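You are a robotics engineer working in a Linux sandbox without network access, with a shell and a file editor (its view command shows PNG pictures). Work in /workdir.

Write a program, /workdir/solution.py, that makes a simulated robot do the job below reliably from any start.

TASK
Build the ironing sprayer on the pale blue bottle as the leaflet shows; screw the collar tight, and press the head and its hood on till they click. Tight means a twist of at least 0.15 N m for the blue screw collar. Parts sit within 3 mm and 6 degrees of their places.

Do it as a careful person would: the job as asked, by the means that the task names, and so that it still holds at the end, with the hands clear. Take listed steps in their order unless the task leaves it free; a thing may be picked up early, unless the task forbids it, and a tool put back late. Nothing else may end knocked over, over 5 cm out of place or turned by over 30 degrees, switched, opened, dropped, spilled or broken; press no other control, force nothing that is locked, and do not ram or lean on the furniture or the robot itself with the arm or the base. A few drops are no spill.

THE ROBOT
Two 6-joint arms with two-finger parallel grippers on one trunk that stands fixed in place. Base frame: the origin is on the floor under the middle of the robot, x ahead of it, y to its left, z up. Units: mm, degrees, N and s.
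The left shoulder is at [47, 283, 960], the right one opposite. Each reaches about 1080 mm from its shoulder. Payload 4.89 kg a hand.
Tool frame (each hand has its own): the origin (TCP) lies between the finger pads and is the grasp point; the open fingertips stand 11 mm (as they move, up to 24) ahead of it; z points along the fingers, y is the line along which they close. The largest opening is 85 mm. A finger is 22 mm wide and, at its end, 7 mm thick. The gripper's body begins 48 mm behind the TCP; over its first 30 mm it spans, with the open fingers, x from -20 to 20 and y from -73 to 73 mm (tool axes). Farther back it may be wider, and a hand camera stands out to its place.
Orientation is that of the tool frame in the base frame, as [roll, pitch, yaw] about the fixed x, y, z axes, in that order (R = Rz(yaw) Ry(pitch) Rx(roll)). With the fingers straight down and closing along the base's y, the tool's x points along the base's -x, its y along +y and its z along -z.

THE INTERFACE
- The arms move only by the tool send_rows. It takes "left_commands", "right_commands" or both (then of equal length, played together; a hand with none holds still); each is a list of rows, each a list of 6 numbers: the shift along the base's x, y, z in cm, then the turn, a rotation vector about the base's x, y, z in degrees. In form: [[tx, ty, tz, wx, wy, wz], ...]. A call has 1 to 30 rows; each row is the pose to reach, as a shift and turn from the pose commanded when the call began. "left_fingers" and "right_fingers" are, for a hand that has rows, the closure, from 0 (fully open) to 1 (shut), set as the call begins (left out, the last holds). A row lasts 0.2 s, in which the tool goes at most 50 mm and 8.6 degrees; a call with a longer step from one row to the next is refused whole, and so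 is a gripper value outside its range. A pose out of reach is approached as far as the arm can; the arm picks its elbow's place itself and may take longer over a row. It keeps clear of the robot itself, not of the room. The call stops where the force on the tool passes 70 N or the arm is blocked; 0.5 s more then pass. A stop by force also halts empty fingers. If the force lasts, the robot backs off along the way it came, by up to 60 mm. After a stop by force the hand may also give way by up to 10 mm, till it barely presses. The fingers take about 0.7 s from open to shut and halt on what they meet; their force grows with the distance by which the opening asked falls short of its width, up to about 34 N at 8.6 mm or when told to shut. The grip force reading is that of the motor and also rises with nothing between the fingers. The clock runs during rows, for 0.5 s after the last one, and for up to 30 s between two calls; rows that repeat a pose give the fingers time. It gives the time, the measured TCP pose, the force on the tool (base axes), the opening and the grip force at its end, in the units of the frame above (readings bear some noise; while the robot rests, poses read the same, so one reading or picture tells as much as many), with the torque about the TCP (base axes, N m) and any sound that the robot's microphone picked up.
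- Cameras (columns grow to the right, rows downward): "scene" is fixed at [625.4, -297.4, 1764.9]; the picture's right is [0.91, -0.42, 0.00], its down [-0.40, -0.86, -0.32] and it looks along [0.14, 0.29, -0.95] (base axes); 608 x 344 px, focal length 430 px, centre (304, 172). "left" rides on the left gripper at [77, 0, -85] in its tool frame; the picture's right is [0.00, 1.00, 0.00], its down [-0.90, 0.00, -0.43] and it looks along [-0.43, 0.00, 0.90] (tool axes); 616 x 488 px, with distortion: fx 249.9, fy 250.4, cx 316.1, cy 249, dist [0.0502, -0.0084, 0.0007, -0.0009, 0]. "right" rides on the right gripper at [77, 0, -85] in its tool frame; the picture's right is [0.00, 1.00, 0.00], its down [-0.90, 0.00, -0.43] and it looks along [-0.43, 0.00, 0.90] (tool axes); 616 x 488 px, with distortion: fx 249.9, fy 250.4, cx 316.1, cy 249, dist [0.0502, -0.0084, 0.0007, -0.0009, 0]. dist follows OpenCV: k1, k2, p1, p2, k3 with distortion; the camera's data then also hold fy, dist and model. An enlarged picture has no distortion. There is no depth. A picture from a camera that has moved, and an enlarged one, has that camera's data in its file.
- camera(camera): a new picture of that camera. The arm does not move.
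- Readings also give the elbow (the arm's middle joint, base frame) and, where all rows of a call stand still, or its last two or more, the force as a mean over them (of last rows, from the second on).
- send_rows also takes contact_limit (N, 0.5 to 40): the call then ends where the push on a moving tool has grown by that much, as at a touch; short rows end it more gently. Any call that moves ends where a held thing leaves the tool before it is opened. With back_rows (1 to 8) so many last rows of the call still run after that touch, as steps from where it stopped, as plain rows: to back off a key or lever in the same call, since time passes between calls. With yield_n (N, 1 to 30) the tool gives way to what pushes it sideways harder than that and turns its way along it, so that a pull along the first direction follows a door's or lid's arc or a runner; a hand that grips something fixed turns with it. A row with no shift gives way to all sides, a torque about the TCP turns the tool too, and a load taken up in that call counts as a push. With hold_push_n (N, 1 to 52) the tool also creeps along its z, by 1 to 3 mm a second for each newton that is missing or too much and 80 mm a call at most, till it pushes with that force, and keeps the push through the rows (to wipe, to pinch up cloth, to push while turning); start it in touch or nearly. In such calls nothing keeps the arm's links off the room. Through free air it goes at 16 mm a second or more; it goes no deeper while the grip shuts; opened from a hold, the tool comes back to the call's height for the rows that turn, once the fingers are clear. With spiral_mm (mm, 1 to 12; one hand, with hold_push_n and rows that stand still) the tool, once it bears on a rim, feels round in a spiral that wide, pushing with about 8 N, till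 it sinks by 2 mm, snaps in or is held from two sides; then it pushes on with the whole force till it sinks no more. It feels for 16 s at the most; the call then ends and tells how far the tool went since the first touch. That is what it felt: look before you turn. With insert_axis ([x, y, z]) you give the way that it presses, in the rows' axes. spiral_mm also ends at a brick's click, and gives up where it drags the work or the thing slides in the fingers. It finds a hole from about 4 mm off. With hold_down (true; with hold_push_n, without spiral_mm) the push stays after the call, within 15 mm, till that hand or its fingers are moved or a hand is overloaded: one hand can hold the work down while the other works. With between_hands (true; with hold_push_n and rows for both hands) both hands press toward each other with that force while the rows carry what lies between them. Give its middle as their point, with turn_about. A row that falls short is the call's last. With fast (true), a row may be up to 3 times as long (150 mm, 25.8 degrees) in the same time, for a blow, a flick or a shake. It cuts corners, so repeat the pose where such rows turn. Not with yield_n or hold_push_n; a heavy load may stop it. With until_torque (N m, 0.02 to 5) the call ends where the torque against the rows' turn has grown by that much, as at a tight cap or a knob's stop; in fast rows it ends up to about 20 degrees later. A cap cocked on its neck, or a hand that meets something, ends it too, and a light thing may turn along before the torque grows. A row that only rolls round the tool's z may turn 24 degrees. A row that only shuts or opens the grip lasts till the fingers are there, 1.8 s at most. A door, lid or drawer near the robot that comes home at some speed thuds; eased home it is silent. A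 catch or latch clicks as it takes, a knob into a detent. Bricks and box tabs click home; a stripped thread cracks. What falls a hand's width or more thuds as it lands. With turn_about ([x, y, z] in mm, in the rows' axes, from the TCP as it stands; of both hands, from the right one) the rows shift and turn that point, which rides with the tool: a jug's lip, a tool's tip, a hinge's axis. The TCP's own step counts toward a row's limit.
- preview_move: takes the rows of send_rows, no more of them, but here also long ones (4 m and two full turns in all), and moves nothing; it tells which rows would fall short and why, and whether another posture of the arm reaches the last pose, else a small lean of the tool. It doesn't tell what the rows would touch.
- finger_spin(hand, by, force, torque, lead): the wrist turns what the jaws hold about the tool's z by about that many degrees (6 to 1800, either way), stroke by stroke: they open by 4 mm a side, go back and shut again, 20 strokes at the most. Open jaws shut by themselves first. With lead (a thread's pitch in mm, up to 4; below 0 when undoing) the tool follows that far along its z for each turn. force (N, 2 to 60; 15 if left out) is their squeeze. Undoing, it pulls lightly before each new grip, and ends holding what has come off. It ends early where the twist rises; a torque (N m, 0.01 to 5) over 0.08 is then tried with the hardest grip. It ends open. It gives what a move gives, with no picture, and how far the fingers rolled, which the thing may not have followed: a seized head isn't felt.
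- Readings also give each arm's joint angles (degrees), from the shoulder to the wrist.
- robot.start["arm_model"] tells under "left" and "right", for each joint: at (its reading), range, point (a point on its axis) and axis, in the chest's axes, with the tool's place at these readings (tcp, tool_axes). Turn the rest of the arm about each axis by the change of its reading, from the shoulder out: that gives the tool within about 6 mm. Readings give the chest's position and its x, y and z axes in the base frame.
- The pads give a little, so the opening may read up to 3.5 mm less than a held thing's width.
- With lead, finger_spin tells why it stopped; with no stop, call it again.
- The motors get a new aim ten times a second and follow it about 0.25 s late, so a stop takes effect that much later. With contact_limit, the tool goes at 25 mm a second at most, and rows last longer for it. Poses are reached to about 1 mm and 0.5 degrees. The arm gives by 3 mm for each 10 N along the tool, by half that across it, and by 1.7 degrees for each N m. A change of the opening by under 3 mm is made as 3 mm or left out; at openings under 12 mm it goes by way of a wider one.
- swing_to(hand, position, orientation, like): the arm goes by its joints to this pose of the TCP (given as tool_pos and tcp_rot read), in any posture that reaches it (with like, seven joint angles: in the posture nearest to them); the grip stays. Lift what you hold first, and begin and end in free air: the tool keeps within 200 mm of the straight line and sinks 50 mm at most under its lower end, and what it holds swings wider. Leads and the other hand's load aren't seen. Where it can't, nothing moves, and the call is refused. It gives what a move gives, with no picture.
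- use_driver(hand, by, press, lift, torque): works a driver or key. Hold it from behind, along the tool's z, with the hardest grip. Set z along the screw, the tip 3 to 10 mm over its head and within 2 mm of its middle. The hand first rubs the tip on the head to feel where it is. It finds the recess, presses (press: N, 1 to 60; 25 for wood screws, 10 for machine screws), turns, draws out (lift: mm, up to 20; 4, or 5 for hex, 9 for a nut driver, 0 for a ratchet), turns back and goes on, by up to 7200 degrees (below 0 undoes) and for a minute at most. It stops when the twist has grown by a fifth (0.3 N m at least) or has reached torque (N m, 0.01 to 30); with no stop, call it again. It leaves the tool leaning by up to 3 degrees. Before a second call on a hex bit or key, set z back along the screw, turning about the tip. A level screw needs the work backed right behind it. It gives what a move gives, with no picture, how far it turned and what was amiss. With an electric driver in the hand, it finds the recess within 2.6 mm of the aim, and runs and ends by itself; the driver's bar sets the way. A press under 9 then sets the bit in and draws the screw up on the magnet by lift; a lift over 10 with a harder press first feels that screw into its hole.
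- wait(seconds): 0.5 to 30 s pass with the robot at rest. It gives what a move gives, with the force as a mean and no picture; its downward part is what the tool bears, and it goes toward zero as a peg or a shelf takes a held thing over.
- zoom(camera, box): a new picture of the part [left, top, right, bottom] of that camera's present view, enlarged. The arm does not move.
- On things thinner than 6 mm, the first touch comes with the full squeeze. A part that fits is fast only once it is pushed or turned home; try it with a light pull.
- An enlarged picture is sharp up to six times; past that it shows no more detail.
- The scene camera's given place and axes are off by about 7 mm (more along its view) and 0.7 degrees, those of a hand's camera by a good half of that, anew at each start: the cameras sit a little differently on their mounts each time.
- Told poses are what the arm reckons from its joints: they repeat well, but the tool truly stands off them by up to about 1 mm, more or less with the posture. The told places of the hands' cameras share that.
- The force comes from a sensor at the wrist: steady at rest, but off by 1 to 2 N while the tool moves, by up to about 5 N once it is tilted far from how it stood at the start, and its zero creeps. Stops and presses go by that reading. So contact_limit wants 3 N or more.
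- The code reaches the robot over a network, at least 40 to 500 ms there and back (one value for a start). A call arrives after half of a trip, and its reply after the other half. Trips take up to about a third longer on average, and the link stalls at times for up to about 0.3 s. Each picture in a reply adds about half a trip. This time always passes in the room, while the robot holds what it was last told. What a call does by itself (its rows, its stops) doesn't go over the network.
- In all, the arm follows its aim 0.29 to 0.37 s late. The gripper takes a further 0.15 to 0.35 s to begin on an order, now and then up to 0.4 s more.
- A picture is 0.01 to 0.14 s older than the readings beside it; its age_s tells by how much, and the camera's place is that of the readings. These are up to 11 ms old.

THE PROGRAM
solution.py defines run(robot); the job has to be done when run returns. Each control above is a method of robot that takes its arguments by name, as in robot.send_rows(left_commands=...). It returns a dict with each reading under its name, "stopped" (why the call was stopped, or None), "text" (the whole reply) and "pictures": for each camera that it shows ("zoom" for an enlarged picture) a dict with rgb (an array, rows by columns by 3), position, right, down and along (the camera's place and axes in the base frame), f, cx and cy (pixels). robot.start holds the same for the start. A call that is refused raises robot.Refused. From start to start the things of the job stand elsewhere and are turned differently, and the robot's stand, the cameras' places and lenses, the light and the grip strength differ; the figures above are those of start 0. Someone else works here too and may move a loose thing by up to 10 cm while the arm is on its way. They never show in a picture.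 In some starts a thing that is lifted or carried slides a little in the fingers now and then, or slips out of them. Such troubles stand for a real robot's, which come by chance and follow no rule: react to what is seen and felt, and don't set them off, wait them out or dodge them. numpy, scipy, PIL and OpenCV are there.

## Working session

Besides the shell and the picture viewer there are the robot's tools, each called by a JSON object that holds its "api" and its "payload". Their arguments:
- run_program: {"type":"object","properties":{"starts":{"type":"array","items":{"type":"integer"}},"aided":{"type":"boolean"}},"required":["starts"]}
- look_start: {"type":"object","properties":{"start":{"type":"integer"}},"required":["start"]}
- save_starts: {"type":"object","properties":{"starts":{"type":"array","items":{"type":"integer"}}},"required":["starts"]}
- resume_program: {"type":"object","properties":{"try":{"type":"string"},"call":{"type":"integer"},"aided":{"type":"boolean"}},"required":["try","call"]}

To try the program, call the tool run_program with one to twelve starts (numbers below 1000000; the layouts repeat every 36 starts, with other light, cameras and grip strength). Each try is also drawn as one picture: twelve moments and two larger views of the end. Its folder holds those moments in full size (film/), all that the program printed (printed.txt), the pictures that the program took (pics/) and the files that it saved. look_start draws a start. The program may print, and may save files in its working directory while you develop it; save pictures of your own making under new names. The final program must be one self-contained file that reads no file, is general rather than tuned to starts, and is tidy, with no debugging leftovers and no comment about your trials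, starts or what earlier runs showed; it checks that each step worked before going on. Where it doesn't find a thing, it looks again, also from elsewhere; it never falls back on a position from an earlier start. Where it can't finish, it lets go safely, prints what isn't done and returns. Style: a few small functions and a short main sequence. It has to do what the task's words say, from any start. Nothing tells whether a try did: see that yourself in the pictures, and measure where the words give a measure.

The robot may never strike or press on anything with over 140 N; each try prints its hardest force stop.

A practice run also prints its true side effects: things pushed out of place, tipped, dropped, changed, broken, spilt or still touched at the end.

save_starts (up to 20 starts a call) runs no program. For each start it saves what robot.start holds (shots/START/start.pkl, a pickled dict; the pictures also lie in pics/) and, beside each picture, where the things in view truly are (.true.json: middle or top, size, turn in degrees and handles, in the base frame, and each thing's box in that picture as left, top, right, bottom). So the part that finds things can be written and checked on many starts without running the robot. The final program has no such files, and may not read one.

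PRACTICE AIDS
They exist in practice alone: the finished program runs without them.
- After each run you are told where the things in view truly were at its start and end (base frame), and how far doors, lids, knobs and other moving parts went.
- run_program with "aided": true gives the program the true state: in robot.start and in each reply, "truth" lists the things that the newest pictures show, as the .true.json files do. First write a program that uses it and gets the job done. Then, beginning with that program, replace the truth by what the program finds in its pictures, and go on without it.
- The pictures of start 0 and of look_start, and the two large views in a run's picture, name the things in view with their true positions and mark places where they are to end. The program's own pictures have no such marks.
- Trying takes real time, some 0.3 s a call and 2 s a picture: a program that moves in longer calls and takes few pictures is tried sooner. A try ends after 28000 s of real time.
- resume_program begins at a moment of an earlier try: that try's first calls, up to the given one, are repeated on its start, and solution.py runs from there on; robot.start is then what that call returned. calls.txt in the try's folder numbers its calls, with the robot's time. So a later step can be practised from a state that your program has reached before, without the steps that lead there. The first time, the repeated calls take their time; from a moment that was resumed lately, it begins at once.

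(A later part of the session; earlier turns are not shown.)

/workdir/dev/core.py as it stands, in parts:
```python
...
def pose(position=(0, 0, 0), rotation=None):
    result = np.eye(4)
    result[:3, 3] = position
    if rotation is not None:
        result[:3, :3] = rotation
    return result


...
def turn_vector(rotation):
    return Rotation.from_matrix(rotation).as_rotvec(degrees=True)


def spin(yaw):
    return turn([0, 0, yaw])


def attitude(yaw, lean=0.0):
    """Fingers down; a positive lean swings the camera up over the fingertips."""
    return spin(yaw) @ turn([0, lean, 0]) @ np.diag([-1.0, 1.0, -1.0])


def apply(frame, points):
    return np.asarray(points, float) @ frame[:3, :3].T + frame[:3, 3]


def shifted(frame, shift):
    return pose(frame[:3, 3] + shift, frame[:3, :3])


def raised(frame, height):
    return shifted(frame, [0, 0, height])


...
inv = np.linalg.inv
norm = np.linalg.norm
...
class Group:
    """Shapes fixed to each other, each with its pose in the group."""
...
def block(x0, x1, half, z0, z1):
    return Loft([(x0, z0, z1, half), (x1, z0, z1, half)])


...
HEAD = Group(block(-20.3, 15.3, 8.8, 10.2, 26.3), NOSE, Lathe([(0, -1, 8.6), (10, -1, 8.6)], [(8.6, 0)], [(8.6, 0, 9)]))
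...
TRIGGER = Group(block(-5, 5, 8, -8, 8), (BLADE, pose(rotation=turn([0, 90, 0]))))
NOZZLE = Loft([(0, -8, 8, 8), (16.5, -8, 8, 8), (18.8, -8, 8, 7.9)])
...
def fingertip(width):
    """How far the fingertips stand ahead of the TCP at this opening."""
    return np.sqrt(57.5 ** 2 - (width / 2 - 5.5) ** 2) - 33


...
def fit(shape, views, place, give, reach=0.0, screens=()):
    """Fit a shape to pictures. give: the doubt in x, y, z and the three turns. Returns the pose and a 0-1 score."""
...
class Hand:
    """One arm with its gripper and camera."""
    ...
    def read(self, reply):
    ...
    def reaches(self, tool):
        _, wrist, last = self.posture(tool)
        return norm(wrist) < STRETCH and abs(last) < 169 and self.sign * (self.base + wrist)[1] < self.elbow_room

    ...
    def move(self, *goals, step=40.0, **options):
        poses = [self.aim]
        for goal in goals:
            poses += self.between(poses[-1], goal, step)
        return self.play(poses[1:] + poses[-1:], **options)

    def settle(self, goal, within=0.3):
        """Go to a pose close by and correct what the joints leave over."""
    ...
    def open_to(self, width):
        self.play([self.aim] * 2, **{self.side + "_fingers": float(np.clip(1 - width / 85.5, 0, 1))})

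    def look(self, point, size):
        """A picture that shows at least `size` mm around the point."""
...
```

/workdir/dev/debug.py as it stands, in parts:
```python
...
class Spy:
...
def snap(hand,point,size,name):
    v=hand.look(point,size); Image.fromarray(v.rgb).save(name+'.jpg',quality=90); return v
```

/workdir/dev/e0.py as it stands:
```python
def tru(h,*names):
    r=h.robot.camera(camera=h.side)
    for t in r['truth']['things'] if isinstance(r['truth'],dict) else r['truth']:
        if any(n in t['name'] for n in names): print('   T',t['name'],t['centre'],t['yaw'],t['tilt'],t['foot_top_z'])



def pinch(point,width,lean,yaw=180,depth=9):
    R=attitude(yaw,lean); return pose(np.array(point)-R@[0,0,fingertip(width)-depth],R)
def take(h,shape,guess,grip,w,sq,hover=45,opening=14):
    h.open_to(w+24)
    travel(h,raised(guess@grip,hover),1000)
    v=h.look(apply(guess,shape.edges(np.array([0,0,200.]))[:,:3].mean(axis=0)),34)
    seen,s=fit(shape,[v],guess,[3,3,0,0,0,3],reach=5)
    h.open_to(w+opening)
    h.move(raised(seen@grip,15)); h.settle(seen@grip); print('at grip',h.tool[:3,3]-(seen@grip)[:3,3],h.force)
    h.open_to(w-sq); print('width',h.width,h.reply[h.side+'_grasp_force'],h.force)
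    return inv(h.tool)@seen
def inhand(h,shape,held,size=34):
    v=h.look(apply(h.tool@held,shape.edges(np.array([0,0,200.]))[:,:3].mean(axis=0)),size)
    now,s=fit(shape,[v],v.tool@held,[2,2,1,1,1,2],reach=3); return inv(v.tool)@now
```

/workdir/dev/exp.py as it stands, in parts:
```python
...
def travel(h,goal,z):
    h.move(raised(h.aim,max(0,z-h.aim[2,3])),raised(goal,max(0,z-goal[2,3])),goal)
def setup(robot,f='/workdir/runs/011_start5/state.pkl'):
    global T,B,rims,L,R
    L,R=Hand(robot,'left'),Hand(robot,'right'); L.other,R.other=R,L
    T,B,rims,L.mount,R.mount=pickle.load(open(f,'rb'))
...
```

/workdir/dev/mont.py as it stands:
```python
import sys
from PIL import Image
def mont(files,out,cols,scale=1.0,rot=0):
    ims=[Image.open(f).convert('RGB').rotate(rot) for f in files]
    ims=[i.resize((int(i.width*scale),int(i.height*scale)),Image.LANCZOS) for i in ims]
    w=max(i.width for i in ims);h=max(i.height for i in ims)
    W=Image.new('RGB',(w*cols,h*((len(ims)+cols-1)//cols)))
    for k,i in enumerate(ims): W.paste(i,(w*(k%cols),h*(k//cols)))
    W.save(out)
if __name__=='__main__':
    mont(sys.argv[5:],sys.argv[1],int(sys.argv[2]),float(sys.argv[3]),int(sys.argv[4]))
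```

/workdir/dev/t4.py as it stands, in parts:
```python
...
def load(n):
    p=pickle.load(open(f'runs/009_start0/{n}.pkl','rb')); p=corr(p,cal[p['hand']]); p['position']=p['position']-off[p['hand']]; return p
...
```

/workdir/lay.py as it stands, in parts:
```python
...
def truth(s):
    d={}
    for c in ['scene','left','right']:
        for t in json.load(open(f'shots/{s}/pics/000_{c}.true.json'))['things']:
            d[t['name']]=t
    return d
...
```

View /workdir/runs/017_start5/m.png

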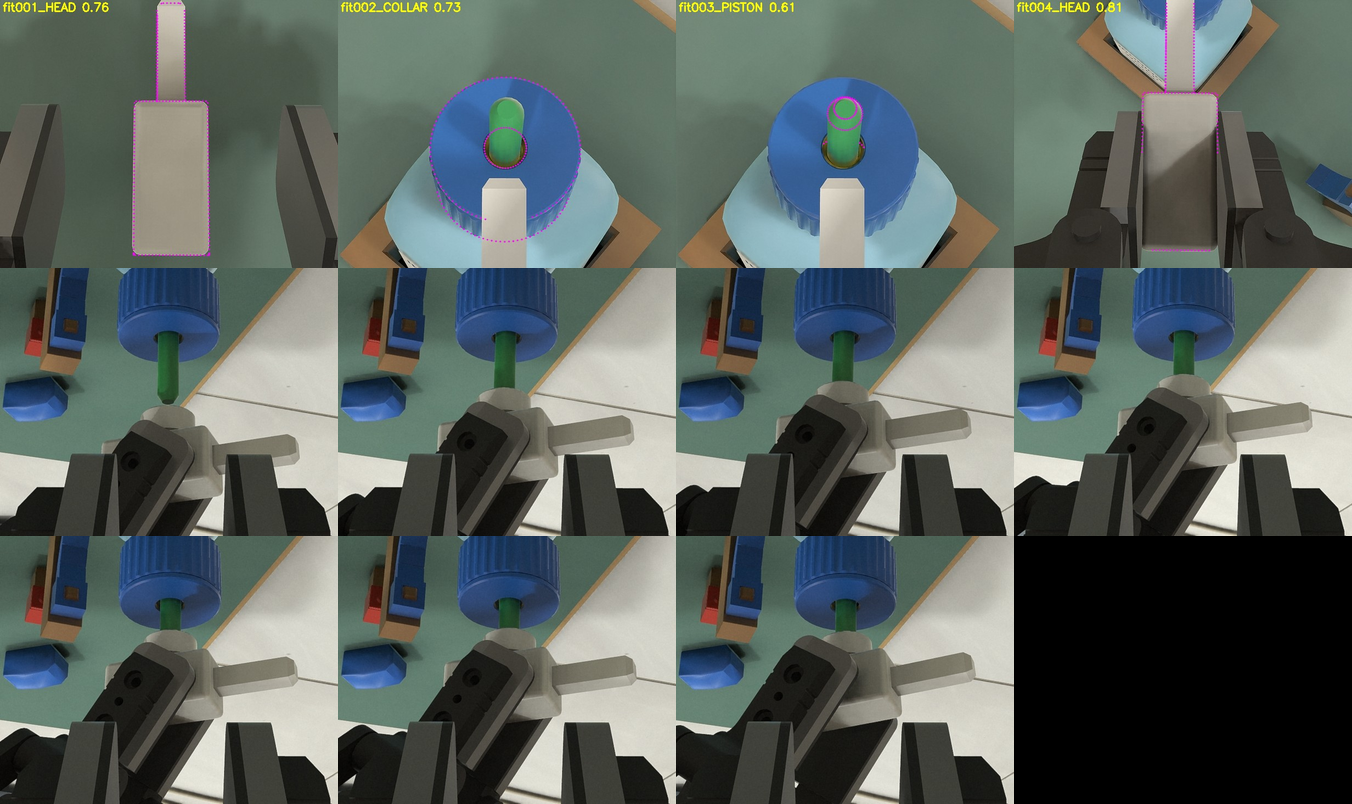

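```bash
cd /workdir && cat > dev/e1.py <<'E'
def run(robot):
    robot=Spy(robot); setup(robot)
    h=R; rim=rims['right']; o=L
    r=h.read(robot.wait(seconds=3)); tru(o,'head','piston')
    g=pinch([0,0,18.3],18,35)
    W=lambda yaw,dz=0: pose([785.1,0,rim[2,3]+25.5+dz],spin(yaw))
    h.settle(W(40)@g); print(h.force,h.torque)
    h.open_to(13); print(h.force,h.torque); tru(o,'head','piston')
    for y in (45,55,70,90):
        h.move(W(y)@g); print(y,h.force,h.torque); tru(o,'head','piston','bottle')
    for dz in (1,2,4):
        h.move(W(90,dz)@g); print(dz,h.force,h.torque,(h.tool@inv(g))[2,3]-rim[2,3]); tru(o,'spray head','piston','bottle')
    h.move(W(90)@g)
    h.open_to(34); snap(o,rim[:3,3]+[0,0,35],35,'h0'); tru(o,'head','piston')
    h.move(raised(h.aim,45))
    v=h.look(apply(W(90),[10,0,20]),36); fit(HEAD,[v],W(90),[1,1,1,2,2,3],reach=3)
    u=o.look(apply(W(90),[10,0,20]),36); fit(HEAD,[u],W(90),[1,1,1,2,2,3],reach=3)
    print(CALLS)
E
cat dev/core.py dev/debug.py dev/exp.py dev/e0.py dev/e1.py > solution.py
```

```text
(no output)
```

{"api": "resume_program", "payload": {"try": "017_start5", "call": 474, "aided": true}}

```text
start 5: the program ran to its end; ended at 722 s after 29 calls; force stops 0; side effects: none; picture: runs/018_start5/film.png
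truly, at the start (base frame, mm): black neck seal middle [665.0, 110.0, 774.0], turned -90.0 degrees; white pump barrel middle [606.0, 134.0, 788.0], turned 65.0 degrees; long dip tube middle [665.0, 240.0, 802.0], turned -90.0 degrees; steel valve ball middle [770.0, 120.0, 782.0], turned -90.0 degrees; steel return spring middle [713.0, -14.0, 774.0], turned 129.0 degrees; green pump piston middle [701.0, 133.0, 785.0], turned -85.0 degrees; yellow guide bush middle [665.0, -110.0, 774.0], turned -90.0 degrees; blue trigger middle [775.0, -119.0, 806.0], turned -90.0 degrees; red spray nozzle middle [775.0, -205.0, 784.0], turned -90.0 degrees; blue screw collar middle [644.0, -177.0, 773.0], turned -105.0 degrees; white spray head middle [665.0, -259.0, 789.0], turned -90.0 degrees; blue head hood middle [792.0, -311.0, 773.0], turned 38.0 degrees; pale blue sprayer bottle middle [785.0, 0.0, 824.0], turned -90.0 degrees
truly, at the end (base frame, mm): green pump piston middle [785.0, 0.0, 900.0], turned -35.0 degrees; yellow guide bush middle [785.0, 0.0, 892.0], turned -87.0 degrees; blue trigger middle [775.0, -119.0, 806.0], turned -90.0 degrees; red spray nozzle middle [775.0, -205.0, 784.0], turned -90.0 degrees; blue screw collar middle [785.0, -1.0, 888.0], turned -178.0 degrees; white spray head middle [785.0, 11.0, 926.0], turned -90.0 degrees; blue head hood middle [792.0, -311.0, 773.0], turned 38.0 degrees; pale blue sprayer bottle middle [785.0, -1.0, 824.0], turned -89.0 degrees; sprayer work board middle [740.0, 0.0, 794.0], turned -90.0 degrees; sprayer leaflet middle [1110.0, 0.0, 883.0], turned -90.0 degrees
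T blue head hood [792.0, -311.0, 773.0] 38.0 0 [762.0, 785.0]
45 [-1.8  0.9  0.7] [-0.18 -0.12 -0.17]
   T green pump piston [786.0, 1.0, 900.0] -80.0 0 [877.0, 923.0]
   T white spray head [794.0, 9.0, 927.0] -135.0 3 [912.0, 942.0]
   T blue head hood [792.0, -311.0, 773.0] 38.0 0 [762.0, 785.0]
   T pale blue sprayer bottle [786.0, 0.0, 825.0] -89.0 0 [762.0, 887.0]
55 [-2.   1.3  0.4] [-0.2  -0.16 -0.2 ]
   T green pump piston [786.0, 1.0, 900.0] -70.0 1 [877.0, 923.0]
   T white spray head [793.0, 11.0, 927.0] -125.0 3 [912.0, 942.0]
   T blue head hood [792.0, -311.0, 773.0] 38.0 0 [762.0, 785.0]
   T pale blue sprayer bottle [786.0, 0.0, 825.0] -89.0 0 [762.0, 888.0]
70 [-0.5  1.7 -0.2] [-0.2  -0.07 -0.1 ]
   T green pump piston [785.0, 1.0, 900.0] -55.0 1 [877.0, 923.0]
   T white spray head [789.0, 12.0, 927.0] -110.0 3 [911.0, 942.0]
   T blue head hood [792.0, -311.0, 773.0] 38.0 0 [762.0, 785.0]
   T pale blue sprayer bottle [785.0, 0.0, 825.0] -89.0 0 [762.0, 887.0]
90 [-0.8  2.1  0.3] [-0.29 -0.1  -0.03]
   T green pump piston [784.0, 2.0, 900.0] -35.0 1 [877.0, 923.0]
   T white spray head [784.0, 13.0, 927.0] -90.0 3 [911.0, 942.0]
   T blue head hood [792.0, -311.0, 773.0] 38.0 0 [762.0, 785.0]
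   T pale blue sprayer bottle [785.0, 1.0, 825.0] -89.0 1 [762.0, 888.0]
1 [-0.6  1.5 -0.2] [-0.2  -0.06 -0.02] 27.084209061659635
   T green pump piston [785.0, 1.0, 901.0] -35.0 1 [878.0, 924.0]
   T white spray head [785.0, 13.0, 928.0] -90.0 3 [912.0, 943.0]
   T pale blue sprayer bottle [785.0, 0.0, 825.0] -89.0 0 [762.0, 887.0]
2 [-1.1  1.8 -0.6] [-0.21 -0.12 -0.07] 28.184209061659658
   T green pump piston [785.0, 1.0, 902.0] -35.0 1 [879.0, 925.0]
   T white spray head [785.0, 13.0, 929.0] -90.0 3 [913.0, 944.0]
   T pale blue sprayer bottle [785.0, 0.0, 825.0] -89.0 0 [762.0, 887.0]
4 [-0.7  2.1 -0.7] [-0.26 -0.07 -0.03] 29.984209061659612
   T green pump piston [785.0, 1.0, 904.0] -35.0 1 [881.0, 927.0]
   T white spray head [785.0, 13.0, 930.0] -90.0 3 [915.0, 946.0]
   T pale blue sprayer bottle [785.0, 0.0, 826.0] -89.0 1 [764.0, 889.0]
   T green pump piston [785.0, 0.0, 900.0] -35.0 0 [877.0, 923.0]
   T white spray head [785.0, 11.0, 926.0] -90.0 2 [912.0, 941.0]
   T blue head hood [792.0, -311.0, 773.0] 38.0 0 [762.0, 785.0]
  fit001_HEAD by run: [785.57   0.68 915.4 ] d=[0.47 0.68 2.3 ] up=[ 0.35 -1.05] yaw=89.7 score 0.93
  fit002_HEAD by run: [785.67  -0.14 913.5 ] d=[ 0.57 -0.14  0.4 ] up=[-2.53 -0.35] yaw=90.6 score 0.68
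[29]
```

```bash
cd /workdir/runs/018_start5 && python3 ../../dev/mont.py m.png 3 0.7 0 fit*.jpg h*.jpg; tail -1 calls.txt
```

```text
503 721.7 s zoom
```

View /workdir/runs/018_start5/m.png

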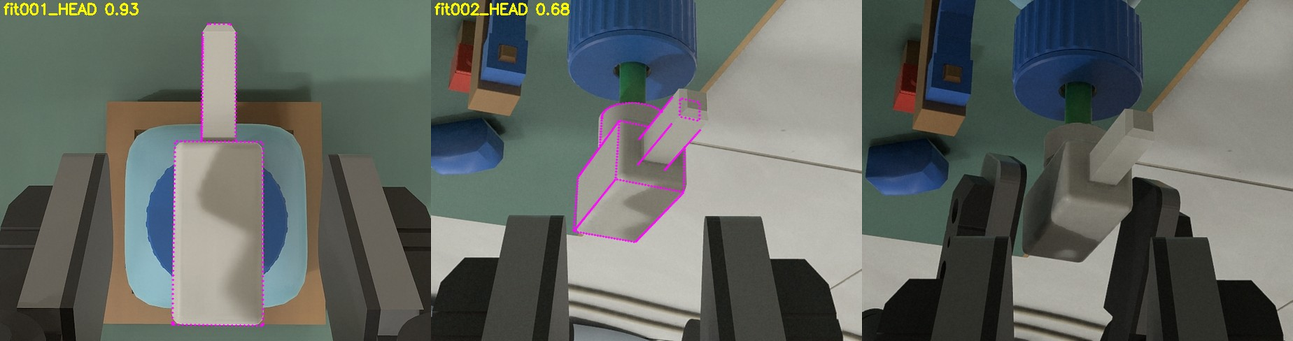

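```bash
cd /workdir && cat > dev/r1.py <<'E'
import sys; sys.path.insert(0,'dev'); sys.path.insert(0,'.')
from core import *
from lay import truth
import pickle
class Fake: 
    start=pickle.load(open('shots/0/start.pkl','rb'))
L,R=Hand(Fake,'left'),Hand(Fake,'right')
def pinch(point,width,lean,yaw=180,depth=9):
    Rm=attitude(yaw,lean); return pose(np.array(point)-Rm@[0,0,fingertip(width)-depth],Rm)
Bs={}
for s in range(36):
    d=truth(s)
    b=np.array(d['yellow guide bush']['centre'])+[120,110,0] if 'yellow guide bush' in d else np.array(d['white spray head']['centre'])+[120,259,0]
    Bs.setdefault(tuple(b[:2]),[]).append(s)
def rng(l): return f'{min(l)}..{max(l)}' if l else '-'
if __name__=='__main__':
  for b,ss in sorted(Bs.items()):
    b=np.array(b); print(b,ss)
    for h in (R,L):
        out=f'   {h.side:5s}'
        for name,at,pt,far in (('trig',[-10,-123,825.5],[6,0,0],48),('nozz',[-10,-213,784],[9,0,0],43)):
            pk=[];pl=[]
            for lean in range(-60,65,5):
                g=pinch(pt,16,lean,depth=6)
                P=pose([b[0]+at[0],b[1]+at[1],at[2]],spin(90))
                if all(h.reaches(shifted(P@g,d)) for d in ([0,0,0],[0,18,0],[0,18,20])): pk.append(lean)
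                if any(all(h.reaches(pose([*b,930],spin(y))@pose([x,0,0])@g) for x in (far,20)) for y in range(-180,180,5)): pl.append(lean)
            def show(l): return ','.join(rng([x for x in l if c(x)]) for c in (lambda x:x<0,lambda x:x>=0))
            out+=f' | {name} pick {show(pk):16s} place {show(pl):16s}'
        print(out)
E
python3 dev/r1.py
```

```text
[785.   0.] [5, 24, 27]
   right | trig pick -50..-5,0..60    place -60..-5,0..60    | nozz pick -60..-5,0..40    place -60..-5,0..60   
   left  | trig pick -60..-5,0..0     place -60..-5,0..60    | nozz pick -60..-15,-       place -60..-5,0..60   
[785.  50.] [33]
   right | trig pick -40..-5,0..60    place -60..-5,0..60    | nozz pick -60..-5,0..60    place -60..-5,0..60   
   left  | trig pick -60..-5,0..10    place -60..-5,0..60    | nozz pick -60..-5,-        place -60..-5,0..60   
[785. 100.] [1, 19]
   right | trig pick -25..-5,0..60    place -60..-5,0..60    | nozz pick -50..-5,0..60    place -60..-5,0..60   
   left  | trig pick -60..-5,0..25    place -60..-5,0..60    | nozz pick -60..-5,0..5     place -60..-5,0..60   
[785. 150.] [22, 26]
   right | trig pick -15..-5,0..60    place -60..-5,25..60   | nozz pick -35..-5,0..60    place -60..-5,20..60  
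   left  | trig pick -60..-5,0..35    place -60..-5,0..60    | nozz pick -60..-5,0..15    place -60..-5,0..60   
[835.   0.] [0, 10, 11, 21, 31]
   right | trig pick -35..-5,0..60    place -60..-5,0..60    | nozz pick -60..-5,0..40    place -60..-5,0..60   
   left  | trig pick -60..-15,-       place -60..-5,0..60    | nozz pick -60..-35,-       place -60..-5,0..60   
[835.  50.] [25]
   right | trig pick -20..-5,0..60    place -60..-5,20..60   | nozz pick -45..-5,0..55    place -60..-5,0..60   
   left  | trig pick -60..-5,-        place -60..-5,0..60    | nozz pick -60..-20,-       place -60..-5,0..60   
[835. 100.] [23, 28, 32, 34, 35]
   right | trig pick -10..-5,0..60    place -60..-10,25..60  | nozz pick -30..-5,0..60    place -60..-5,25..60  
   left  | trig pick -60..-5,0..5     place -60..-5,0..60    | nozz pick -60..-10,-       place -60..-5,0..60   
[835. 150.] [9, 13, 20, 30]
   right | trig pick -,0..60          place -60..-15,30..60  | nozz pick -20..-5,0..60    place -60..-15,30..60 
   left  | trig pick -60..-5,0..20    place -60..-5,0..60    | nozz pick -60..-5,0..0     place -60..-5,0..60   
[885.   0.] [14, 15, 16]
   right | trig pick -10..-5,0..60    place -60..-5,25..60   | nozz pick -35..-5,0..40    place -60..-5,25..60  
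   left  | trig pick -60..-35,-       place -60..-5,25..60   | nozz pick -,-              place -60..-5,25..60  
[885.  50.] [2, 6, 7]
   right | trig pick -,0..60          place -60..-10,30..60  | nozz pick -25..-5,0..55    place -60..-10,30..60 
   left  | trig pick -60..-25,-       place -60..-5,0..60    | nozz pick -60..-45,-       place -60..-5,0..60   
[885. 100.] [3, 4, 18]
   right | trig pick -,10..60         place -60..-15,35..60  | nozz pick -10..-5,0..60    place -60..-15,35..60 
   left  | trig pick -60..-10,-       place -60..-5,0..60    | nozz pick -60..-30,-       place -60..-5,0..60   
[885. 150.] [12]
   right | trig pick -,20..60         place -60..-25,45..60  | nozz pick -,0..60          place -60..-20,45..60 
   left  | trig pick -60..-5,0..0     place -60..-5,0..60    | nozz pick -60..-20,-       place -60..-5,0..60   
[935.   0.] [29]
   right | trig pick -,15..60         place -60..-15,35..60  | nozz pick -5..-5,0..40     place -60..-15,35..60 
   left  | trig pick -,-              place -60..-15,35..60  | nozz pick -,-              place -60..-15,35..60 
[935.  50.] [8, 17]
   right | trig pick -,25..60         place -60..-20,40..60  | nozz pick -,5..55          place -60..-20,40..60 
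   left  | trig pick -60..-55,-       place -60..-10,30..60  | nozz pick -,-              place -60..-10,30..60 
```

```bash
cd /workdir && cat >> dev/e0.py <<'E'
POST=block(-23.5,-5.5,9,-63,12.5)
def corner(point,width,lean,yaw=180):
    R=attitude(yaw,lean); return pose(np.array(point)-R@[-11,0,fingertip(width)],R)
def both(h,o,point,size):
    v=h.look(point,size); off=rims[o.side][:3,3]-rims[h.side][:3,3]
    u=o.look(point+off,size); u.camera=shifted(u.camera,-off); return [v,u]
def slide(h,o,shape,held,head,start,end,name):
    for k in range(2):
        goal=head@pose([start+(2 if k==0 else 0),0,18])@inv(held)
        if k==0: h.move(raised(goal,25))
        h.settle(goal)
        vs=both(h,o,apply(head,[28,0,14]),42)
        head,s=fit(HEAD,vs,head,[1,1,1,2,2,3],reach=3 if k==0 else 0,screens=[(shape,h.tool@held)])
        now,s=fit(shape,vs,h.tool@held,[1,1,1,2,2,1],reach=2 if k==0 else 0,screens=[(HEAD,head)])
        held=inv(h.tool)@now; rel=inv(head)@now; print('rel',rel[:3,3],turn_vector(rel[:3,:3]))
    h.settle(head@pose([start,0,18])@inv(held))
    F0=h.force
    for x in np.r_[np.arange(start-3,end,-3),end,end-2,end-4,end-6]:
        st=h.move(head@pose([x,0,18])@inv(held),step=1.5)
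        F=head[:3,:3].T@(h.force-F0)
        print(x,st,(inv(head)@h.tool@held)[:3,3],F); tru(o,'spray head',name,'bottle')
        snap(o,apply(head,[20,0,10]),45,f's{name}{int(100-x)}')
        if norm(F)>9: break
    return head,held
E
cat > dev/e1.py <<'E'
def run(robot):
    robot=Spy(robot); setup(robot)
    h=R; rim=rims['right']; o=L; dz=rim[2,3]-886.5
    h.move(raised(h.aim,45))
    head=pose([785.1,0,rim[2,3]+25.5],spin(40))
    head,s=fit(HEAD,both(h,o,apply(head,[10,0,18]),38),head,[1,1,1,2,2,3],reach=3)
    g=corner([7.5,0,0.9],16,45)
    P=pose([775,-123,825.5+dz],spin(90))
    h.open_to(36)
    travel(h,raised(P@g,25),1010)
    v=h.look(apply(P,[-5,0,5]),26)
    P,s=fit(Group(TRIGGER,POST),[v],P,[2,2,0,0,0,1],reach=3)
    h.open_to(26); h.move(raised(P@g,6)); h.settle(P@g); F0=h.force
    h.open_to(10); print('width',h.width,h.reply['right_grasp_force'],h.force-F0)
    held=inv(h.tool)@P
    for d in (3,6,10,16):
        h.move(shifted(P@g,[0,d,0]),step=2); print(d,h.force-F0,h.width); 
    snap(h,apply(P,[0,0,0]),30,'off'); tru(h,'trigger')
    h.move(raised(h.aim,30))
    held=inhand(h,TRIGGER,held,20)
    travel(h,raised(head@pose([52,0,18])@inv(held),70),1020)
    head,held=slide(h,o,TRIGGER,held,head,49,20.5,'trigger')
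    print(CALLS)
E
cat dev/core.py dev/debug.py dev/exp.py dev/e0.py dev/e1.py > solution.py
```

```text
(no output)
```

{"api": "resume_program", "payload": {"try": "017_start5", "call": 474, "aided": true}}

```text
start 5: the program ran to its end; ended at 766 s after 78 calls; force stops 0; side effects: sp trigger is still touched; picture: runs/019_start5/film.png
truly, at the start (base frame, mm): black neck seal middle [665.0, 110.0, 774.0], turned -90.0 degrees; white pump barrel middle [606.0, 134.0, 788.0], turned 65.0 degrees; long dip tube middle [665.0, 240.0, 802.0], turned -90.0 degrees; steel valve ball middle [770.0, 120.0, 782.0], turned -90.0 degrees; steel return spring middle [713.0, -14.0, 774.0], turned 129.0 degrees; green pump piston middle [701.0, 133.0, 785.0], turned -85.0 degrees; yellow guide bush middle [665.0, -110.0, 774.0], turned -90.0 degrees; blue trigger middle [775.0, -119.0, 806.0], turned -90.0 degrees; red spray nozzle middle [775.0, -205.0, 784.0], turned -90.0 degrees; blue screw collar middle [644.0, -177.0, 773.0], turned -105.0 degrees; white spray head middle [665.0, -259.0, 789.0], turned -90.0 degrees; blue head hood middle [792.0, -311.0, 773.0], turned 38.0 degrees; pale blue sprayer bottle middle [785.0, 0.0, 824.0], turned -90.0 degrees
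truly, at the end (base frame, mm): green pump piston middle [781.0, -3.0, 901.0], turned -84.0 degrees; yellow guide bush middle [781.0, -3.0, 893.0], turned -88.0 degrees; blue trigger middle [801.0, 13.0, 912.0], turned -141.0 degrees; red spray nozzle middle [775.0, -205.0, 784.0], turned -90.0 degrees; blue screw collar middle [781.0, -3.0, 889.0], turned -178.0 degrees; white spray head middle [789.0, 3.0, 928.0], turned -139.0 degrees; blue head hood middle [792.0, -311.0, 773.0], turned 38.0 degrees; pale blue sprayer bottle middle [783.0, -2.0, 826.0], turned -90.0 degrees; sprayer work board middle [740.0, 0.0, 794.0], turned -90.0 degrees; sprayer leaflet middle [1110.0, 0.0, 883.0], turned -90.0 degrees
4] [ 0.14 -0.63 -0.01]
   T blue trigger [818.0, 27.0, 910.0] -141.0 4 [882.0, 939.0]
   T white spray head [793.0, 7.0, 926.0] -140.0 2 [912.0, 941.0]
   T pale blue sprayer bottle [785.0, 0.0, 824.0] -90.0 0 [762.0, 887.0]
34.0 None [35.42 -0.59 18.51] [ 0.06 -0.41 -0.21]
   T blue trigger [816.0, 26.0, 910.0] -141.0 4 [882.0, 939.0]
   T white spray head [794.0, 7.0, 926.0] -140.0 2 [912.0, 941.0]
   T pale blue sprayer bottle [785.0, 0.0, 824.0] -90.0 0 [762.0, 887.0]
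31.0 None [31.33 -0.53 18.99] [ 0.02 -0.78 -0.13]
   T blue trigger [813.0, 23.0, 911.0] -141.0 4 [883.0, 939.0]
   T white spray head [793.0, 7.0, 927.0] -139.0 1 [912.0, 941.0]
   T pale blue sprayer bottle [785.0, 0.0, 824.0] -90.0 0 [762.0, 887.0]
28.0 None [29.22 -0.76 18.97] [ 0.39 -0.95 -0.11]
   T blue trigger [812.0, 22.0, 911.0] -141.0 4 [883.0, 939.0]
   T white spray head [793.0, 7.0, 927.0] -139.0 1 [912.0, 941.0]
   T pale blue sprayer bottle [785.0, 0.0, 824.0] -90.0 0 [762.0, 887.0]
25.0 None [25.33 -1.1  19.15] [ 0.07 -0.7  -0.02]
   T blue trigger [809.0, 19.0, 911.0] -141.0 4 [883.0, 940.0]
   T white spray head [793.0, 7.0, 927.0] -140.0 1 [913.0, 941.0]
   T pale blue sprayer bottle [785.0, 0.0, 824.0] -90.0 0 [762.0, 887.0]
22.0 None [22.45 -0.05 18.93] [-0.26 -0.81 -0.14]
   T blue trigger [806.0, 18.0, 911.0] -141.0 4 [883.0, 939.0]
   T white spray head [793.0, 7.0, 927.0] -139.0 1 [913.0, 941.0]
   T pale blue sprayer bottle [785.0, 0.0, 824.0] -90.0 0 [762.0, 887.0]
20.5 None [21.74 -0.62 18.77] [-0.1  -0.93 -0.24]
   T blue trigger [806.0, 17.0, 911.0] -141.0 4 [883.0, 939.0]
   T white spray head [793.0, 7.0, 927.0] -139.0 1 [912.0, 941.0]
   T pale blue sprayer bottle [785.0, 0.0, 824.0] -90.0 0 [762.0, 887.0]
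18.5 None [19.28 -0.95 18.73] [-0.91 -0.13  1.25]
   T blue trigger [804.0, 16.0, 912.0] -141.0 4 [883.0, 940.0]
   T white spray head [792.0, 6.0, 927.0] -139.0 1 [913.0, 941.0]
   T pale blue sprayer bottle [785.0, 0.0, 825.0] -90.0 1 [762.0, 888.0]
16.5 None [16.88 -0.71 19.21] [ 0.19 -0.52  1.4 ]
   T blue trigger [802.0, 14.0, 912.0] -141.0 4 [884.0, 940.0]
   T white spray head [790.0, 4.0, 927.0] -139.0 1 [913.0, 941.0]
   T pale blue sprayer bottle [784.0, -1.0, 825.0] -90.0 2 [762.0, 889.0]
14.5 None [14.89 -0.75 19.3 ] [ 0.09 -0.17  1.3 ]
   T blue trigger [801.0, 13.0, 912.0] -141.0 4 [884.0, 941.0]
   T white spray head [789.0, 3.0, 928.0] -139.0 1 [914.0, 941.0]
   T pale blue sprayer bottle [783.0, -2.0, 826.0] -90.0 2 [762.0, 890.0]
[78]
```

```bash
cd /workdir/runs/019_start5 && cat printed.txt; python3 ../../dev/mont.py m.png 4 0.6 0 fit*.jpg off.jpg s*5.jpg s*6.jpg; tail -1 calls.txt
```

```text
  fit001_HEAD by run: [786.33  -0.23 913.66] d=[ 1.23 -0.23  0.57] up=[-0.31  3.93] yaw=40.3 score 0.55
  fit002_grp by run: [ 775.35 -124.33  826.59] d=[ 0.35 -1.33  0.  ] up=[0. 0.] yaw=90.0 score 0.79
width 16.0 19.7 [ 0.1  0.3 -0.6]
3 [-2.6 -1.2 -0.3] 16.0
6 [-1.6 -0.2 -0.2] 16.0
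10 [-0.7  0.4 -0.5] 16.0
16 [-0.3  0.2 -0.5] 16.0
   T blue trigger [775.0, -103.0, 807.0] -89.0 1 [780.0, 835.0]
  fit003_TRIGGER by inhand: [ 775.86 -107.89  858.51] d=[-0.06  0.29  0.82] up=[ 0.24 -0.43] yaw=91.1 score 0.91
  fit004_HEAD by slide: [786.26   1.01 914.07] d=[-0.07  1.24  0.41] up=[0.58 4.32] yaw=38.7 score 0.59
  fit005_TRIGGER by slide: [824.6   33.9  928.67] d=[-0.52  0.3  -0.82] up=[-0.64  4.67] yaw=40.7 score 0.74
rel [49.61  0.78 17.43] [-1.05 -0.72  1.94]
  fit006_HEAD by slide: [785.75   0.79 914.03] d=[-0.51 -0.22 -0.04] up=[1.15 3.45] yaw=39.0 score 0.56
  fit007_TRIGGER by slide: [825.41  32.68 929.45] d=[ 0.52 -0.44 -0.49] up=[0.42 4.2 ] yaw=38.6 score 0.78
rel [50.   -0.76 18.11] [-1.05 -0.09 -0.41]
46.0 None [46.58 -0.14 19.32] [-0.42 -0.83  0.15]
   T blue trigger [825.0, 33.0, 910.0] -141.0 4 [882.0, 939.0]
   T white spray head [794.0, 8.0, 926.0] -140.0 3 [911.0, 941.0]
   T pale blue sprayer bottle [785.0, 0.0, 824.0] -90.0 0 [762.0, 887.0]
43.0 None [44.01 -0.47 18.77] [ 0.2  -0.7   0.29]
   T blue trigger [823.0, 31.0, 910.0] -141.0 4 [882.0, 938.0]
   T white spray head [794.0, 8.0, 926.0] -140.0 3 [911.0, 941.0]
   T pale blue sprayer bottle [785.0, 0.0, 824.0] -90.0 0 [762.0, 887.0]
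40.0 None [40.11 -0.03 18.98] [-0.47 -0.75 -0.35]
   T blue trigger [820.0, 29.0, 910.0] -141.0 4 [882.0, 939.0]
   T white spray head [793.0, 7.0, 926.0] -140.0 2 [912.0, 941.0]
   T pale blue sprayer bottle [785.0, 0.0, 824.0] -90.0 0 [762.0, 887.0]
37.0 None [37.81 -0.49 18.84] [ 0.14 -0.63 -0.01]
   T blue trigger [818.0, 27.0, 910.0] -141.0 4 [882.0, 939.0]
   T white spray head [793.0, 7.0, 926.0] -140.0 2 [912.0, 941.0]
   T pale blue sprayer bottle [785.0, 0.0, 824.0] -90.0 0 [762.0, 887.0]
34.0 None [35.42 -0.59 18.51] [ 0.06 -0.41 -0.21]
   T blue trigger [816.0, 26.0, 910.0] -141.0 4 [882.0, 939.0]
   T white spray head [794.0, 7.0, 926.0] -140.0 2 [912.0, 941.0]
   T pale blue sprayer bottle [785.0, 0.0, 824.0] -90.0 0 [762.0, 887.0]
31.0 None [31.33 -0.53 18.99] [ 0.02 -0.78 -0.13]
   T blue trigger [813.0, 23.0, 911.0] -141.0 4 [883.0, 939.0]
   T white spray head [793.0, 7.0, 927.0] -139.0 1 [912.0, 941.0]
   T pale blue sprayer bottle [785.0, 0.0, 824.0] -90.0 0 [762.0, 887.0]
28.0 None [29.22 -0.76 18.97] [ 0.39 -0.95 -0.11]
   T blue trigger [812.0, 22.0, 911.0] -141.0 4 [883.0, 939.0]
   T white spray head [793.0, 7.0, 927.0] -139.0 1 [912.0, 941.0]
   T pale blue sprayer bottle [785.0, 0.0, 824.0] -90.0 0 [762.0, 887.0]
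25.0 None [25.33 -1.1  19.15] [ 0.07 -0.7  -0.02]
   T blue trigger [809.0, 19.0, 911.0] -141.0 4 [883.0, 940.0]
   T white spray head [793.0, 7.0, 927.0] -140.0 1 [913.0, 941.0]
   T pale blue sprayer bottle [785.0, 0.0, 824.0] -90.0 0 [762.0, 887.0]
22.0 None [22.45 -0.05 18.93] [-0.26 -0.81 -0.14]
   T blue trigger [806.0, 18.0, 911.0] -141.0 4 [883.0, 939.0]
   T white spray head [793.0, 7.0, 927.0] -139.0 1 [913.0, 941.0]
   T pale blue sprayer bottle [785.0, 0.0, 824.0] -90.0 0 [762.0, 887.0]
20.5 None [21.74 -0.62 18.77] [-0.1  -0.93 -0.24]
   T blue trigger [806.0, 17.0, 911.0] -141.0 4 [883.0, 939.0]
   T white spray head [793.0, 7.0, 927.0] -139.0 1 [912.0, 941.0]
   T pale blue sprayer bottle [785.0, 0.0, 824.0] -90.0 0 [762.0, 887.0]
18.5 None [19.28 -0.95 18.73] [-0.91 -0.13  1.25]
   T blue trigger [804.0, 16.0, 912.0] -141.0 4 [883.0, 940.0]
   T white spray head [792.0, 6.0, 927.0] -139.0 1 [913.0, 941.0]
   T pale blue sprayer bottle [785.0, 0.0, 825.0] -90.0 1 [762.0, 888.0]
16.5 None [16.88 -0.71 19.21] [ 0.19 -0.52  1.4 ]
   T blue trigger [802.0, 14.0, 912.0] -141.0 4 [884.0, 940.0]
   T white spray head [790.0, 4.0, 927.0] -139.0 1 [913.0, 941.0]
   T pale blue sprayer bottle [784.0, -1.0, 825.0] -90.0 2 [762.0, 889.0]
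14.5 None [14.89 -0.75 19.3 ] [ 0.09 -0.17  1.3 ]
   T blue trigger [801.0, 13.0, 912.0] -141.0 4 [884.0, 941.0]
   T white spray head [789.0, 3.0, 928.0] -139.0 1 [914.0, 941.0]
   T pale blue sprayer bottle [783.0, -2.0, 826.0] -90.0 2 [762.0, 890.0]
[78]
552 766.2 s zoom
```

View /workdir/runs/019_start5/m.png

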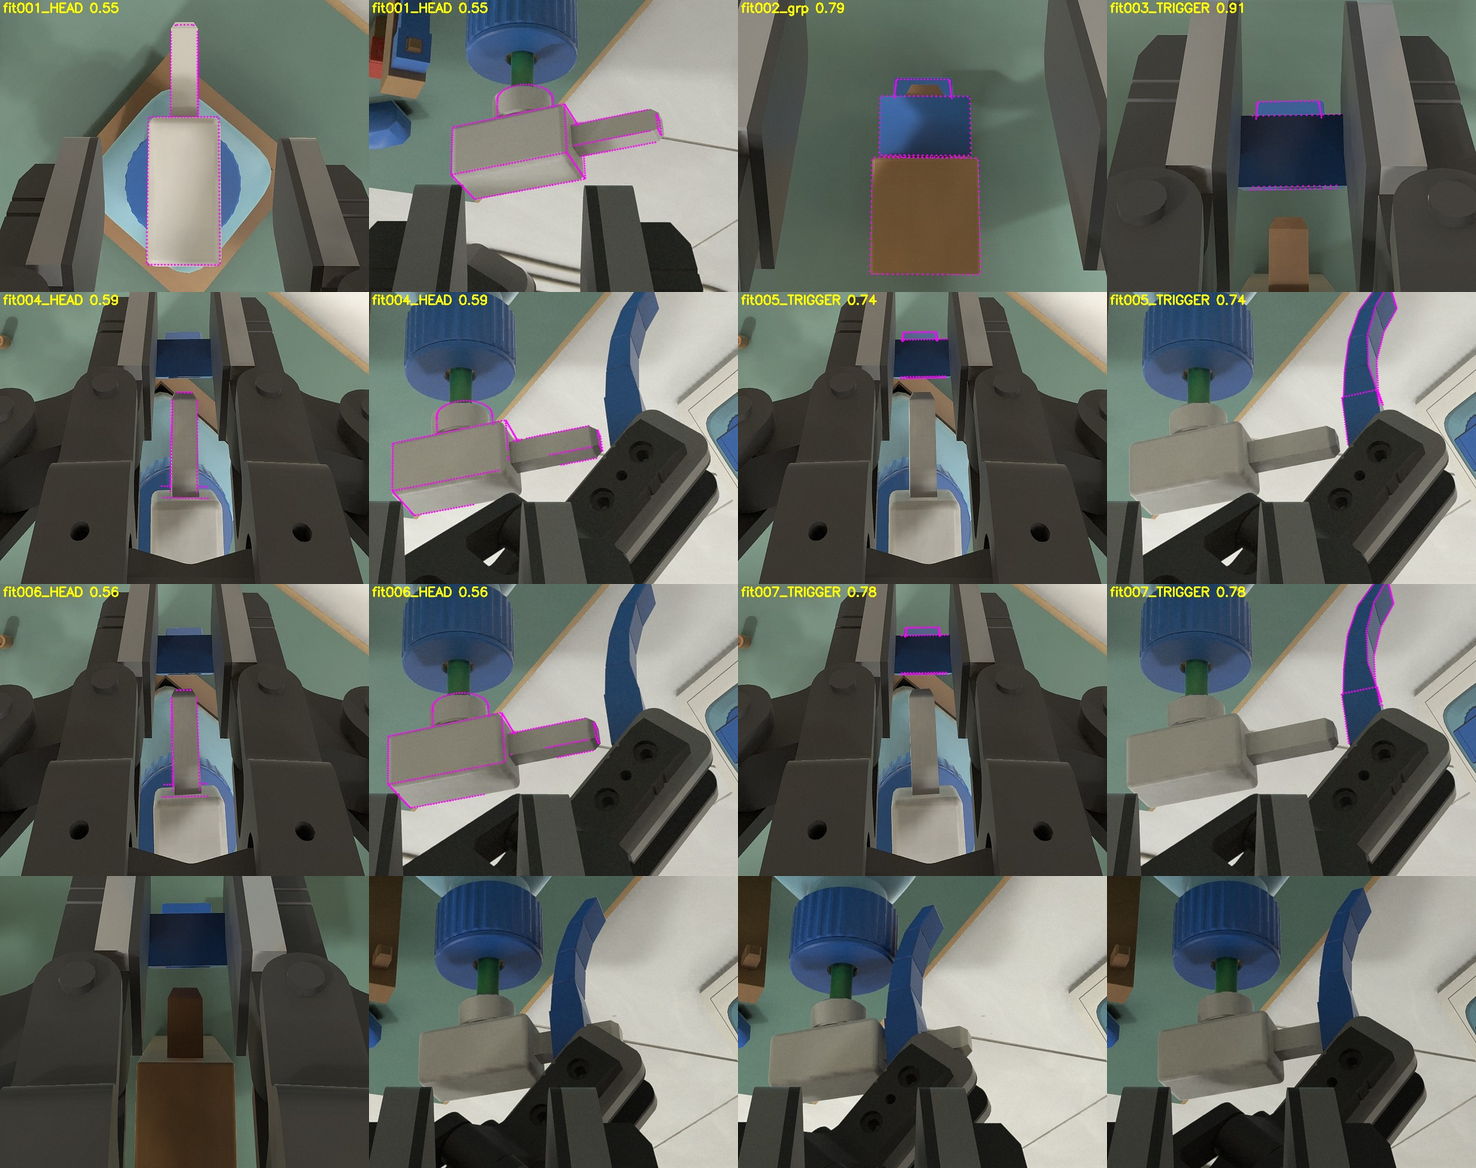

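```bash
cd /workdir && cat > dev/e1.py <<'E'
def run(robot):
    robot=Spy(robot); setup(robot)
    h=R; rim=rims['right']; o=L; dz=rim[2,3]-886.5
    h.open_to(28); tru(o,'spray head','trigger','bottle')
    h.move(raised(h.aim,45),step=15); tru(o,'spray head','trigger','bottle')
    head=pose([785.1,0,rim[2,3]+25.5],spin(40))
    g=corner([13.5,0,-4],16,45)
    held=take(h,NOZZLE,pose([775,-214.4,784+dz],spin(90)),g,16,6,hover=30)
    h.move(raised(h.aim,30),step=15)
    held=inhand(h,NOZZLE,held,20)
    travel(h,raised(head@pose([47,0,18])@inv(held),70),1020)
    head,held=slide(h,o,NOZZLE,held,head,44,26.5,'nozzle')
    print(CALLS)
E
cat dev/core.py dev/debug.py dev/exp.py dev/e0.py dev/e1.py > solution.py
```

```text
(no output)
```

{"api": "resume_program", "payload": {"try": "019_start5", "call": 543, "aided": true}}

```text
start 5: the program ran to its end; ended at 819 s after 61 calls; force stops 0; side effects: sp nozzle is still touched; picture: runs/020_start5/film.png
truly, at the start (base frame, mm): black neck seal middle [665.0, 110.0, 774.0], turned -90.0 degrees; white pump barrel middle [606.0, 134.0, 788.0], turned 65.0 degrees; long dip tube middle [665.0, 240.0, 802.0], turned -90.0 degrees; steel valve ball middle [770.0, 120.0, 782.0], turned -90.0 degrees; steel return spring middle [713.0, -14.0, 774.0], turned 129.0 degrees; green pump piston middle [701.0, 133.0, 785.0], turned -85.0 degrees; yellow guide bush middle [665.0, -110.0, 774.0], turned -90.0 degrees; blue trigger middle [775.0, -119.0, 806.0], turned -90.0 degrees; red spray nozzle middle [775.0, -205.0, 784.0], turned -90.0 degrees; blue screw collar middle [644.0, -177.0, 773.0], turned -105.0 degrees; white spray head middle [665.0, -259.0, 789.0], turned -90.0 degrees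; blue head hood middle [792.0, -311.0, 773.0], turned 38.0 degrees; pale blue sprayer bottle middle [785.0, 0.0, 824.0], turned -90.0 degrees
truly, at the end (base frame, mm): green pump piston middle [776.0, -9.0, 902.0], turned -83.0 degrees; yellow guide bush middle [777.0, -7.0, 894.0], turned -88.0 degrees; blue trigger middle [795.0, 7.0, 911.0], turned -140.0 degrees; red spray nozzle middle [810.0, 21.0, 929.0], turned -138.0 degrees; blue screw collar middle [778.0, -7.0, 890.0], turned -178.0 degrees; white spray head middle [782.0, -3.0, 928.0], turned -138.0 degrees; blue head hood middle [792.0, -311.0, 773.0], turned 38.0 degrees; pale blue sprayer bottle middle [782.0, -3.0, 827.0], turned -90.0 degrees; sprayer work board middle [740.0, 0.0, 794.0], turned -90.0 degrees; sprayer leaflet middle [1110.0, 0.0, 883.0], turned -90.0 degrees
] up=[2.29 2.61] yaw=41.8 score 0.39
  fit006_NOZZLE by slide: [819.5   30.59 929.55] d=[ 0.04 -0.07  0.33] up=[1.75 0.37] yaw=40.8 score 0.57
rel [43.95  0.15 18.91] [ 1.33 -1.88 -1.05]
41.0 None [40.95  0.59 18.72] [ 0.11 -0.2  -0.5 ]
   T red spray nozzle [825.0, 35.0, 926.0] -138.0 5 [918.0, 935.0]
   T white spray head [795.0, 9.0, 926.0] -138.0 5 [909.0, 942.0]
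   T pale blue sprayer bottle [785.0, 0.0, 824.0] -90.0 0 [762.0, 887.0]
38.0 None [37.64 -0.09 18.81] [ 1.2  -0.21 -0.93]
   T red spray nozzle [823.0, 32.0, 927.0] -138.0 5 [918.0, 935.0]
   T white spray head [794.0, 8.0, 926.0] -139.0 5 [910.0, 942.0]
   T pale blue sprayer bottle [784.0, 0.0, 825.0] -90.0 1 [762.0, 888.0]
35.0 None [35.1  -0.09 18.66] [ 0.86 -0.38  0.25]
   T red spray nozzle [821.0, 30.0, 927.0] -138.0 5 [918.0, 936.0]
   T white spray head [792.0, 6.0, 926.0] -139.0 5 [910.0, 942.0]
   T pale blue sprayer bottle [784.0, -1.0, 825.0] -90.0 1 [762.0, 888.0]
32.0 None [31.83  0.29 18.47] [ 1.16 -0.36 -0.03]
   T red spray nozzle [818.0, 28.0, 927.0] -138.0 5 [918.0, 936.0]
   T white spray head [789.0, 4.0, 927.0] -139.0 6 [910.0, 943.0]
   T pale blue sprayer bottle [783.0, -2.0, 826.0] -90.0 2 [762.0, 890.0]
29.0 None [28.49 -0.24 18.96] [ 1.49 -0.21  1.29]
   T red spray nozzle [816.0, 26.0, 928.0] -139.0 5 [919.0, 936.0]
   T white spray head [787.0, 2.0, 927.0] -139.0 6 [911.0, 944.0]
   T pale blue sprayer bottle [783.0, -2.0, 826.0] -90.0 4 [761.0, 891.0]
26.5 None [26.56 -0.28 19.25] [3.21 0.03 0.79]
   T red spray nozzle [815.0, 25.0, 928.0] -139.0 4 [919.0, 937.0]
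   T white spray head [786.0, 0.0, 927.0] -139.0 6 [911.0, 944.0]
   T pale blue sprayer bottle [782.0, -3.0, 827.0] -90.0 4 [761.0, 892.0]
24.5 None [24.72 -0.11 19.53] [3.04 0.02 1.39]
   T red spray nozzle [813.0, 23.0, 929.0] -138.0 4 [920.0, 937.0]
   T white spray head [784.0, -1.0, 928.0] -139.0 5 [912.0, 944.0]
   T pale blue sprayer bottle [782.0, -3.0, 827.0] -90.0 5 [761.0, 892.0]
22.5 None [22.7   0.13 19.3 ] [ 4.72 -0.03  1.69]
   T red spray nozzle [811.0, 22.0, 929.0] -138.0 4 [920.0, 937.0]
   T white spray head [783.0, -2.0, 928.0] -139.0 5 [912.0, 944.0]
   T pale blue sprayer bottle [782.0, -3.0, 827.0] -90.0 5 [761.0, 893.0]
20.5 None [21.11  0.33 19.6 ] [ 5.02 -0.29  1.7 ]
   T red spray nozzle [810.0, 21.0, 929.0] -138.0 4 [920.0, 937.0]
   T white spray head [782.0, -3.0, 928.0] -138.0 5 [912.0, 944.0]
   T pale blue sprayer bottle [782.0, -3.0, 827.0] -90.0 5 [761.0, 893.0]
[61]
```

```bash
cd /workdir/runs/020_start5 && head -32 printed.txt; python3 ../../dev/mont.py m.png 4 0.6 0 fit00[1256]*.jpg s*8.jpg s*1.jpg s*3.jpg s*9.jpg; tail -1 calls.txt
```

```text
   T blue trigger [807.0, 20.0, 909.0] -140.0 5 [880.0, 937.0]
   T white spray head [795.0, 9.0, 926.0] -138.0 5 [909.0, 942.0]
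   T pale blue sprayer bottle [785.0, 0.0, 824.0] -90.0 0 [762.0, 887.0]
   T blue trigger [807.0, 20.0, 909.0] -140.0 5 [880.0, 937.0]
   T white spray head [795.0, 9.0, 926.0] -138.0 5 [909.0, 942.0]
   T pale blue sprayer bottle [785.0, 0.0, 824.0] -90.0 0 [762.0, 887.0]
  fit001_NOZZLE by take: [ 775.56 -214.77  785.09] d=[ 0.56 -0.37  0.  ] up=[0. 0.] yaw=90.1 score 0.95
at grip [ 0.45 -0.12 -0.16] [-0.7  2.1 -1. ]
width 16.0 25.2 [-0.8  2.2 -0.7]
  fit002_NOZZLE by inhand: [ 775.75 -214.96  815.07] d=[ 0.2   0.07 -0.13] up=[ 0.05 -0.96] yaw=90.3 score 1.00
  fit003_HEAD by slide: [786.59   1.15 913.02] d=[ 1.49  1.15 -0.07] up=[1.8 0.5] yaw=41.6 score 0.31
  fit004_NOZZLE by slide: [818.58  30.03 931.89] d=[-1.32  1.14  0.83] up=[0.34 0.64] yaw=40.3 score 0.60
rel [42.53  0.63 20.11] [-1.07 -1.02 -1.36]
  fit005_HEAD by slide: [786.15   0.36 913.32] d=[-0.44 -0.78  0.29] up=[2.29 2.61] yaw=41.8 score 0.39
  fit006_NOZZLE by slide: [819.5   30.59 929.55] d=[ 0.04 -0.07  0.33] up=[1.75 0.37] yaw=40.8 score 0.57
rel [43.95  0.15 18.91] [ 1.33 -1.88 -1.05]
41.0 None [40.95  0.59 18.72] [ 0.11 -0.2  -0.5 ]
   T red spray nozzle [825.0, 35.0, 926.0] -138.0 5 [918.0, 935.0]
   T white spray head [795.0, 9.0, 926.0] -138.0 5 [909.0, 942.0]
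   T pale blue sprayer bottle [785.0, 0.0, 824.0] -90.0 0 [762.0, 887.0]
38.0 None [37.64 -0.09 18.81] [ 1.2  -0.21 -0.93]
   T red spray nozzle [823.0, 32.0, 927.0] -138.0 5 [918.0, 935.0]
   T white spray head [794.0, 8.0, 926.0] -139.0 5 [910.0, 942.0]
   T pale blue sprayer bottle [784.0, 0.0, 825.0] -90.0 1 [762.0, 888.0]
35.0 None [35.1  -0.09 18.66] [ 0.86 -0.38  0.25]
   T red spray nozzle [821.0, 30.0, 927.0] -138.0 5 [918.0, 936.0]
   T white spray head [792.0, 6.0, 926.0] -139.0 5 [910.0, 942.0]
   T pale blue sprayer bottle [784.0, -1.0, 825.0] -90.0 1 [762.0, 888.0]
32.0 None [31.83  0.29 18.47] [ 1.16 -0.36 -0.03]
   T red spray nozzle [818.0, 28.0, 927.0] -138.0 5 [918.0, 936.0]
   T white spray head [789.0, 4.0, 927.0] -139.0 6 [910.0, 943.0]
   T pale blue sprayer bottle [783.0, -2.0, 826.0] -90.0 2 [762.0, 890.0]
604 819.0 s zoom
```

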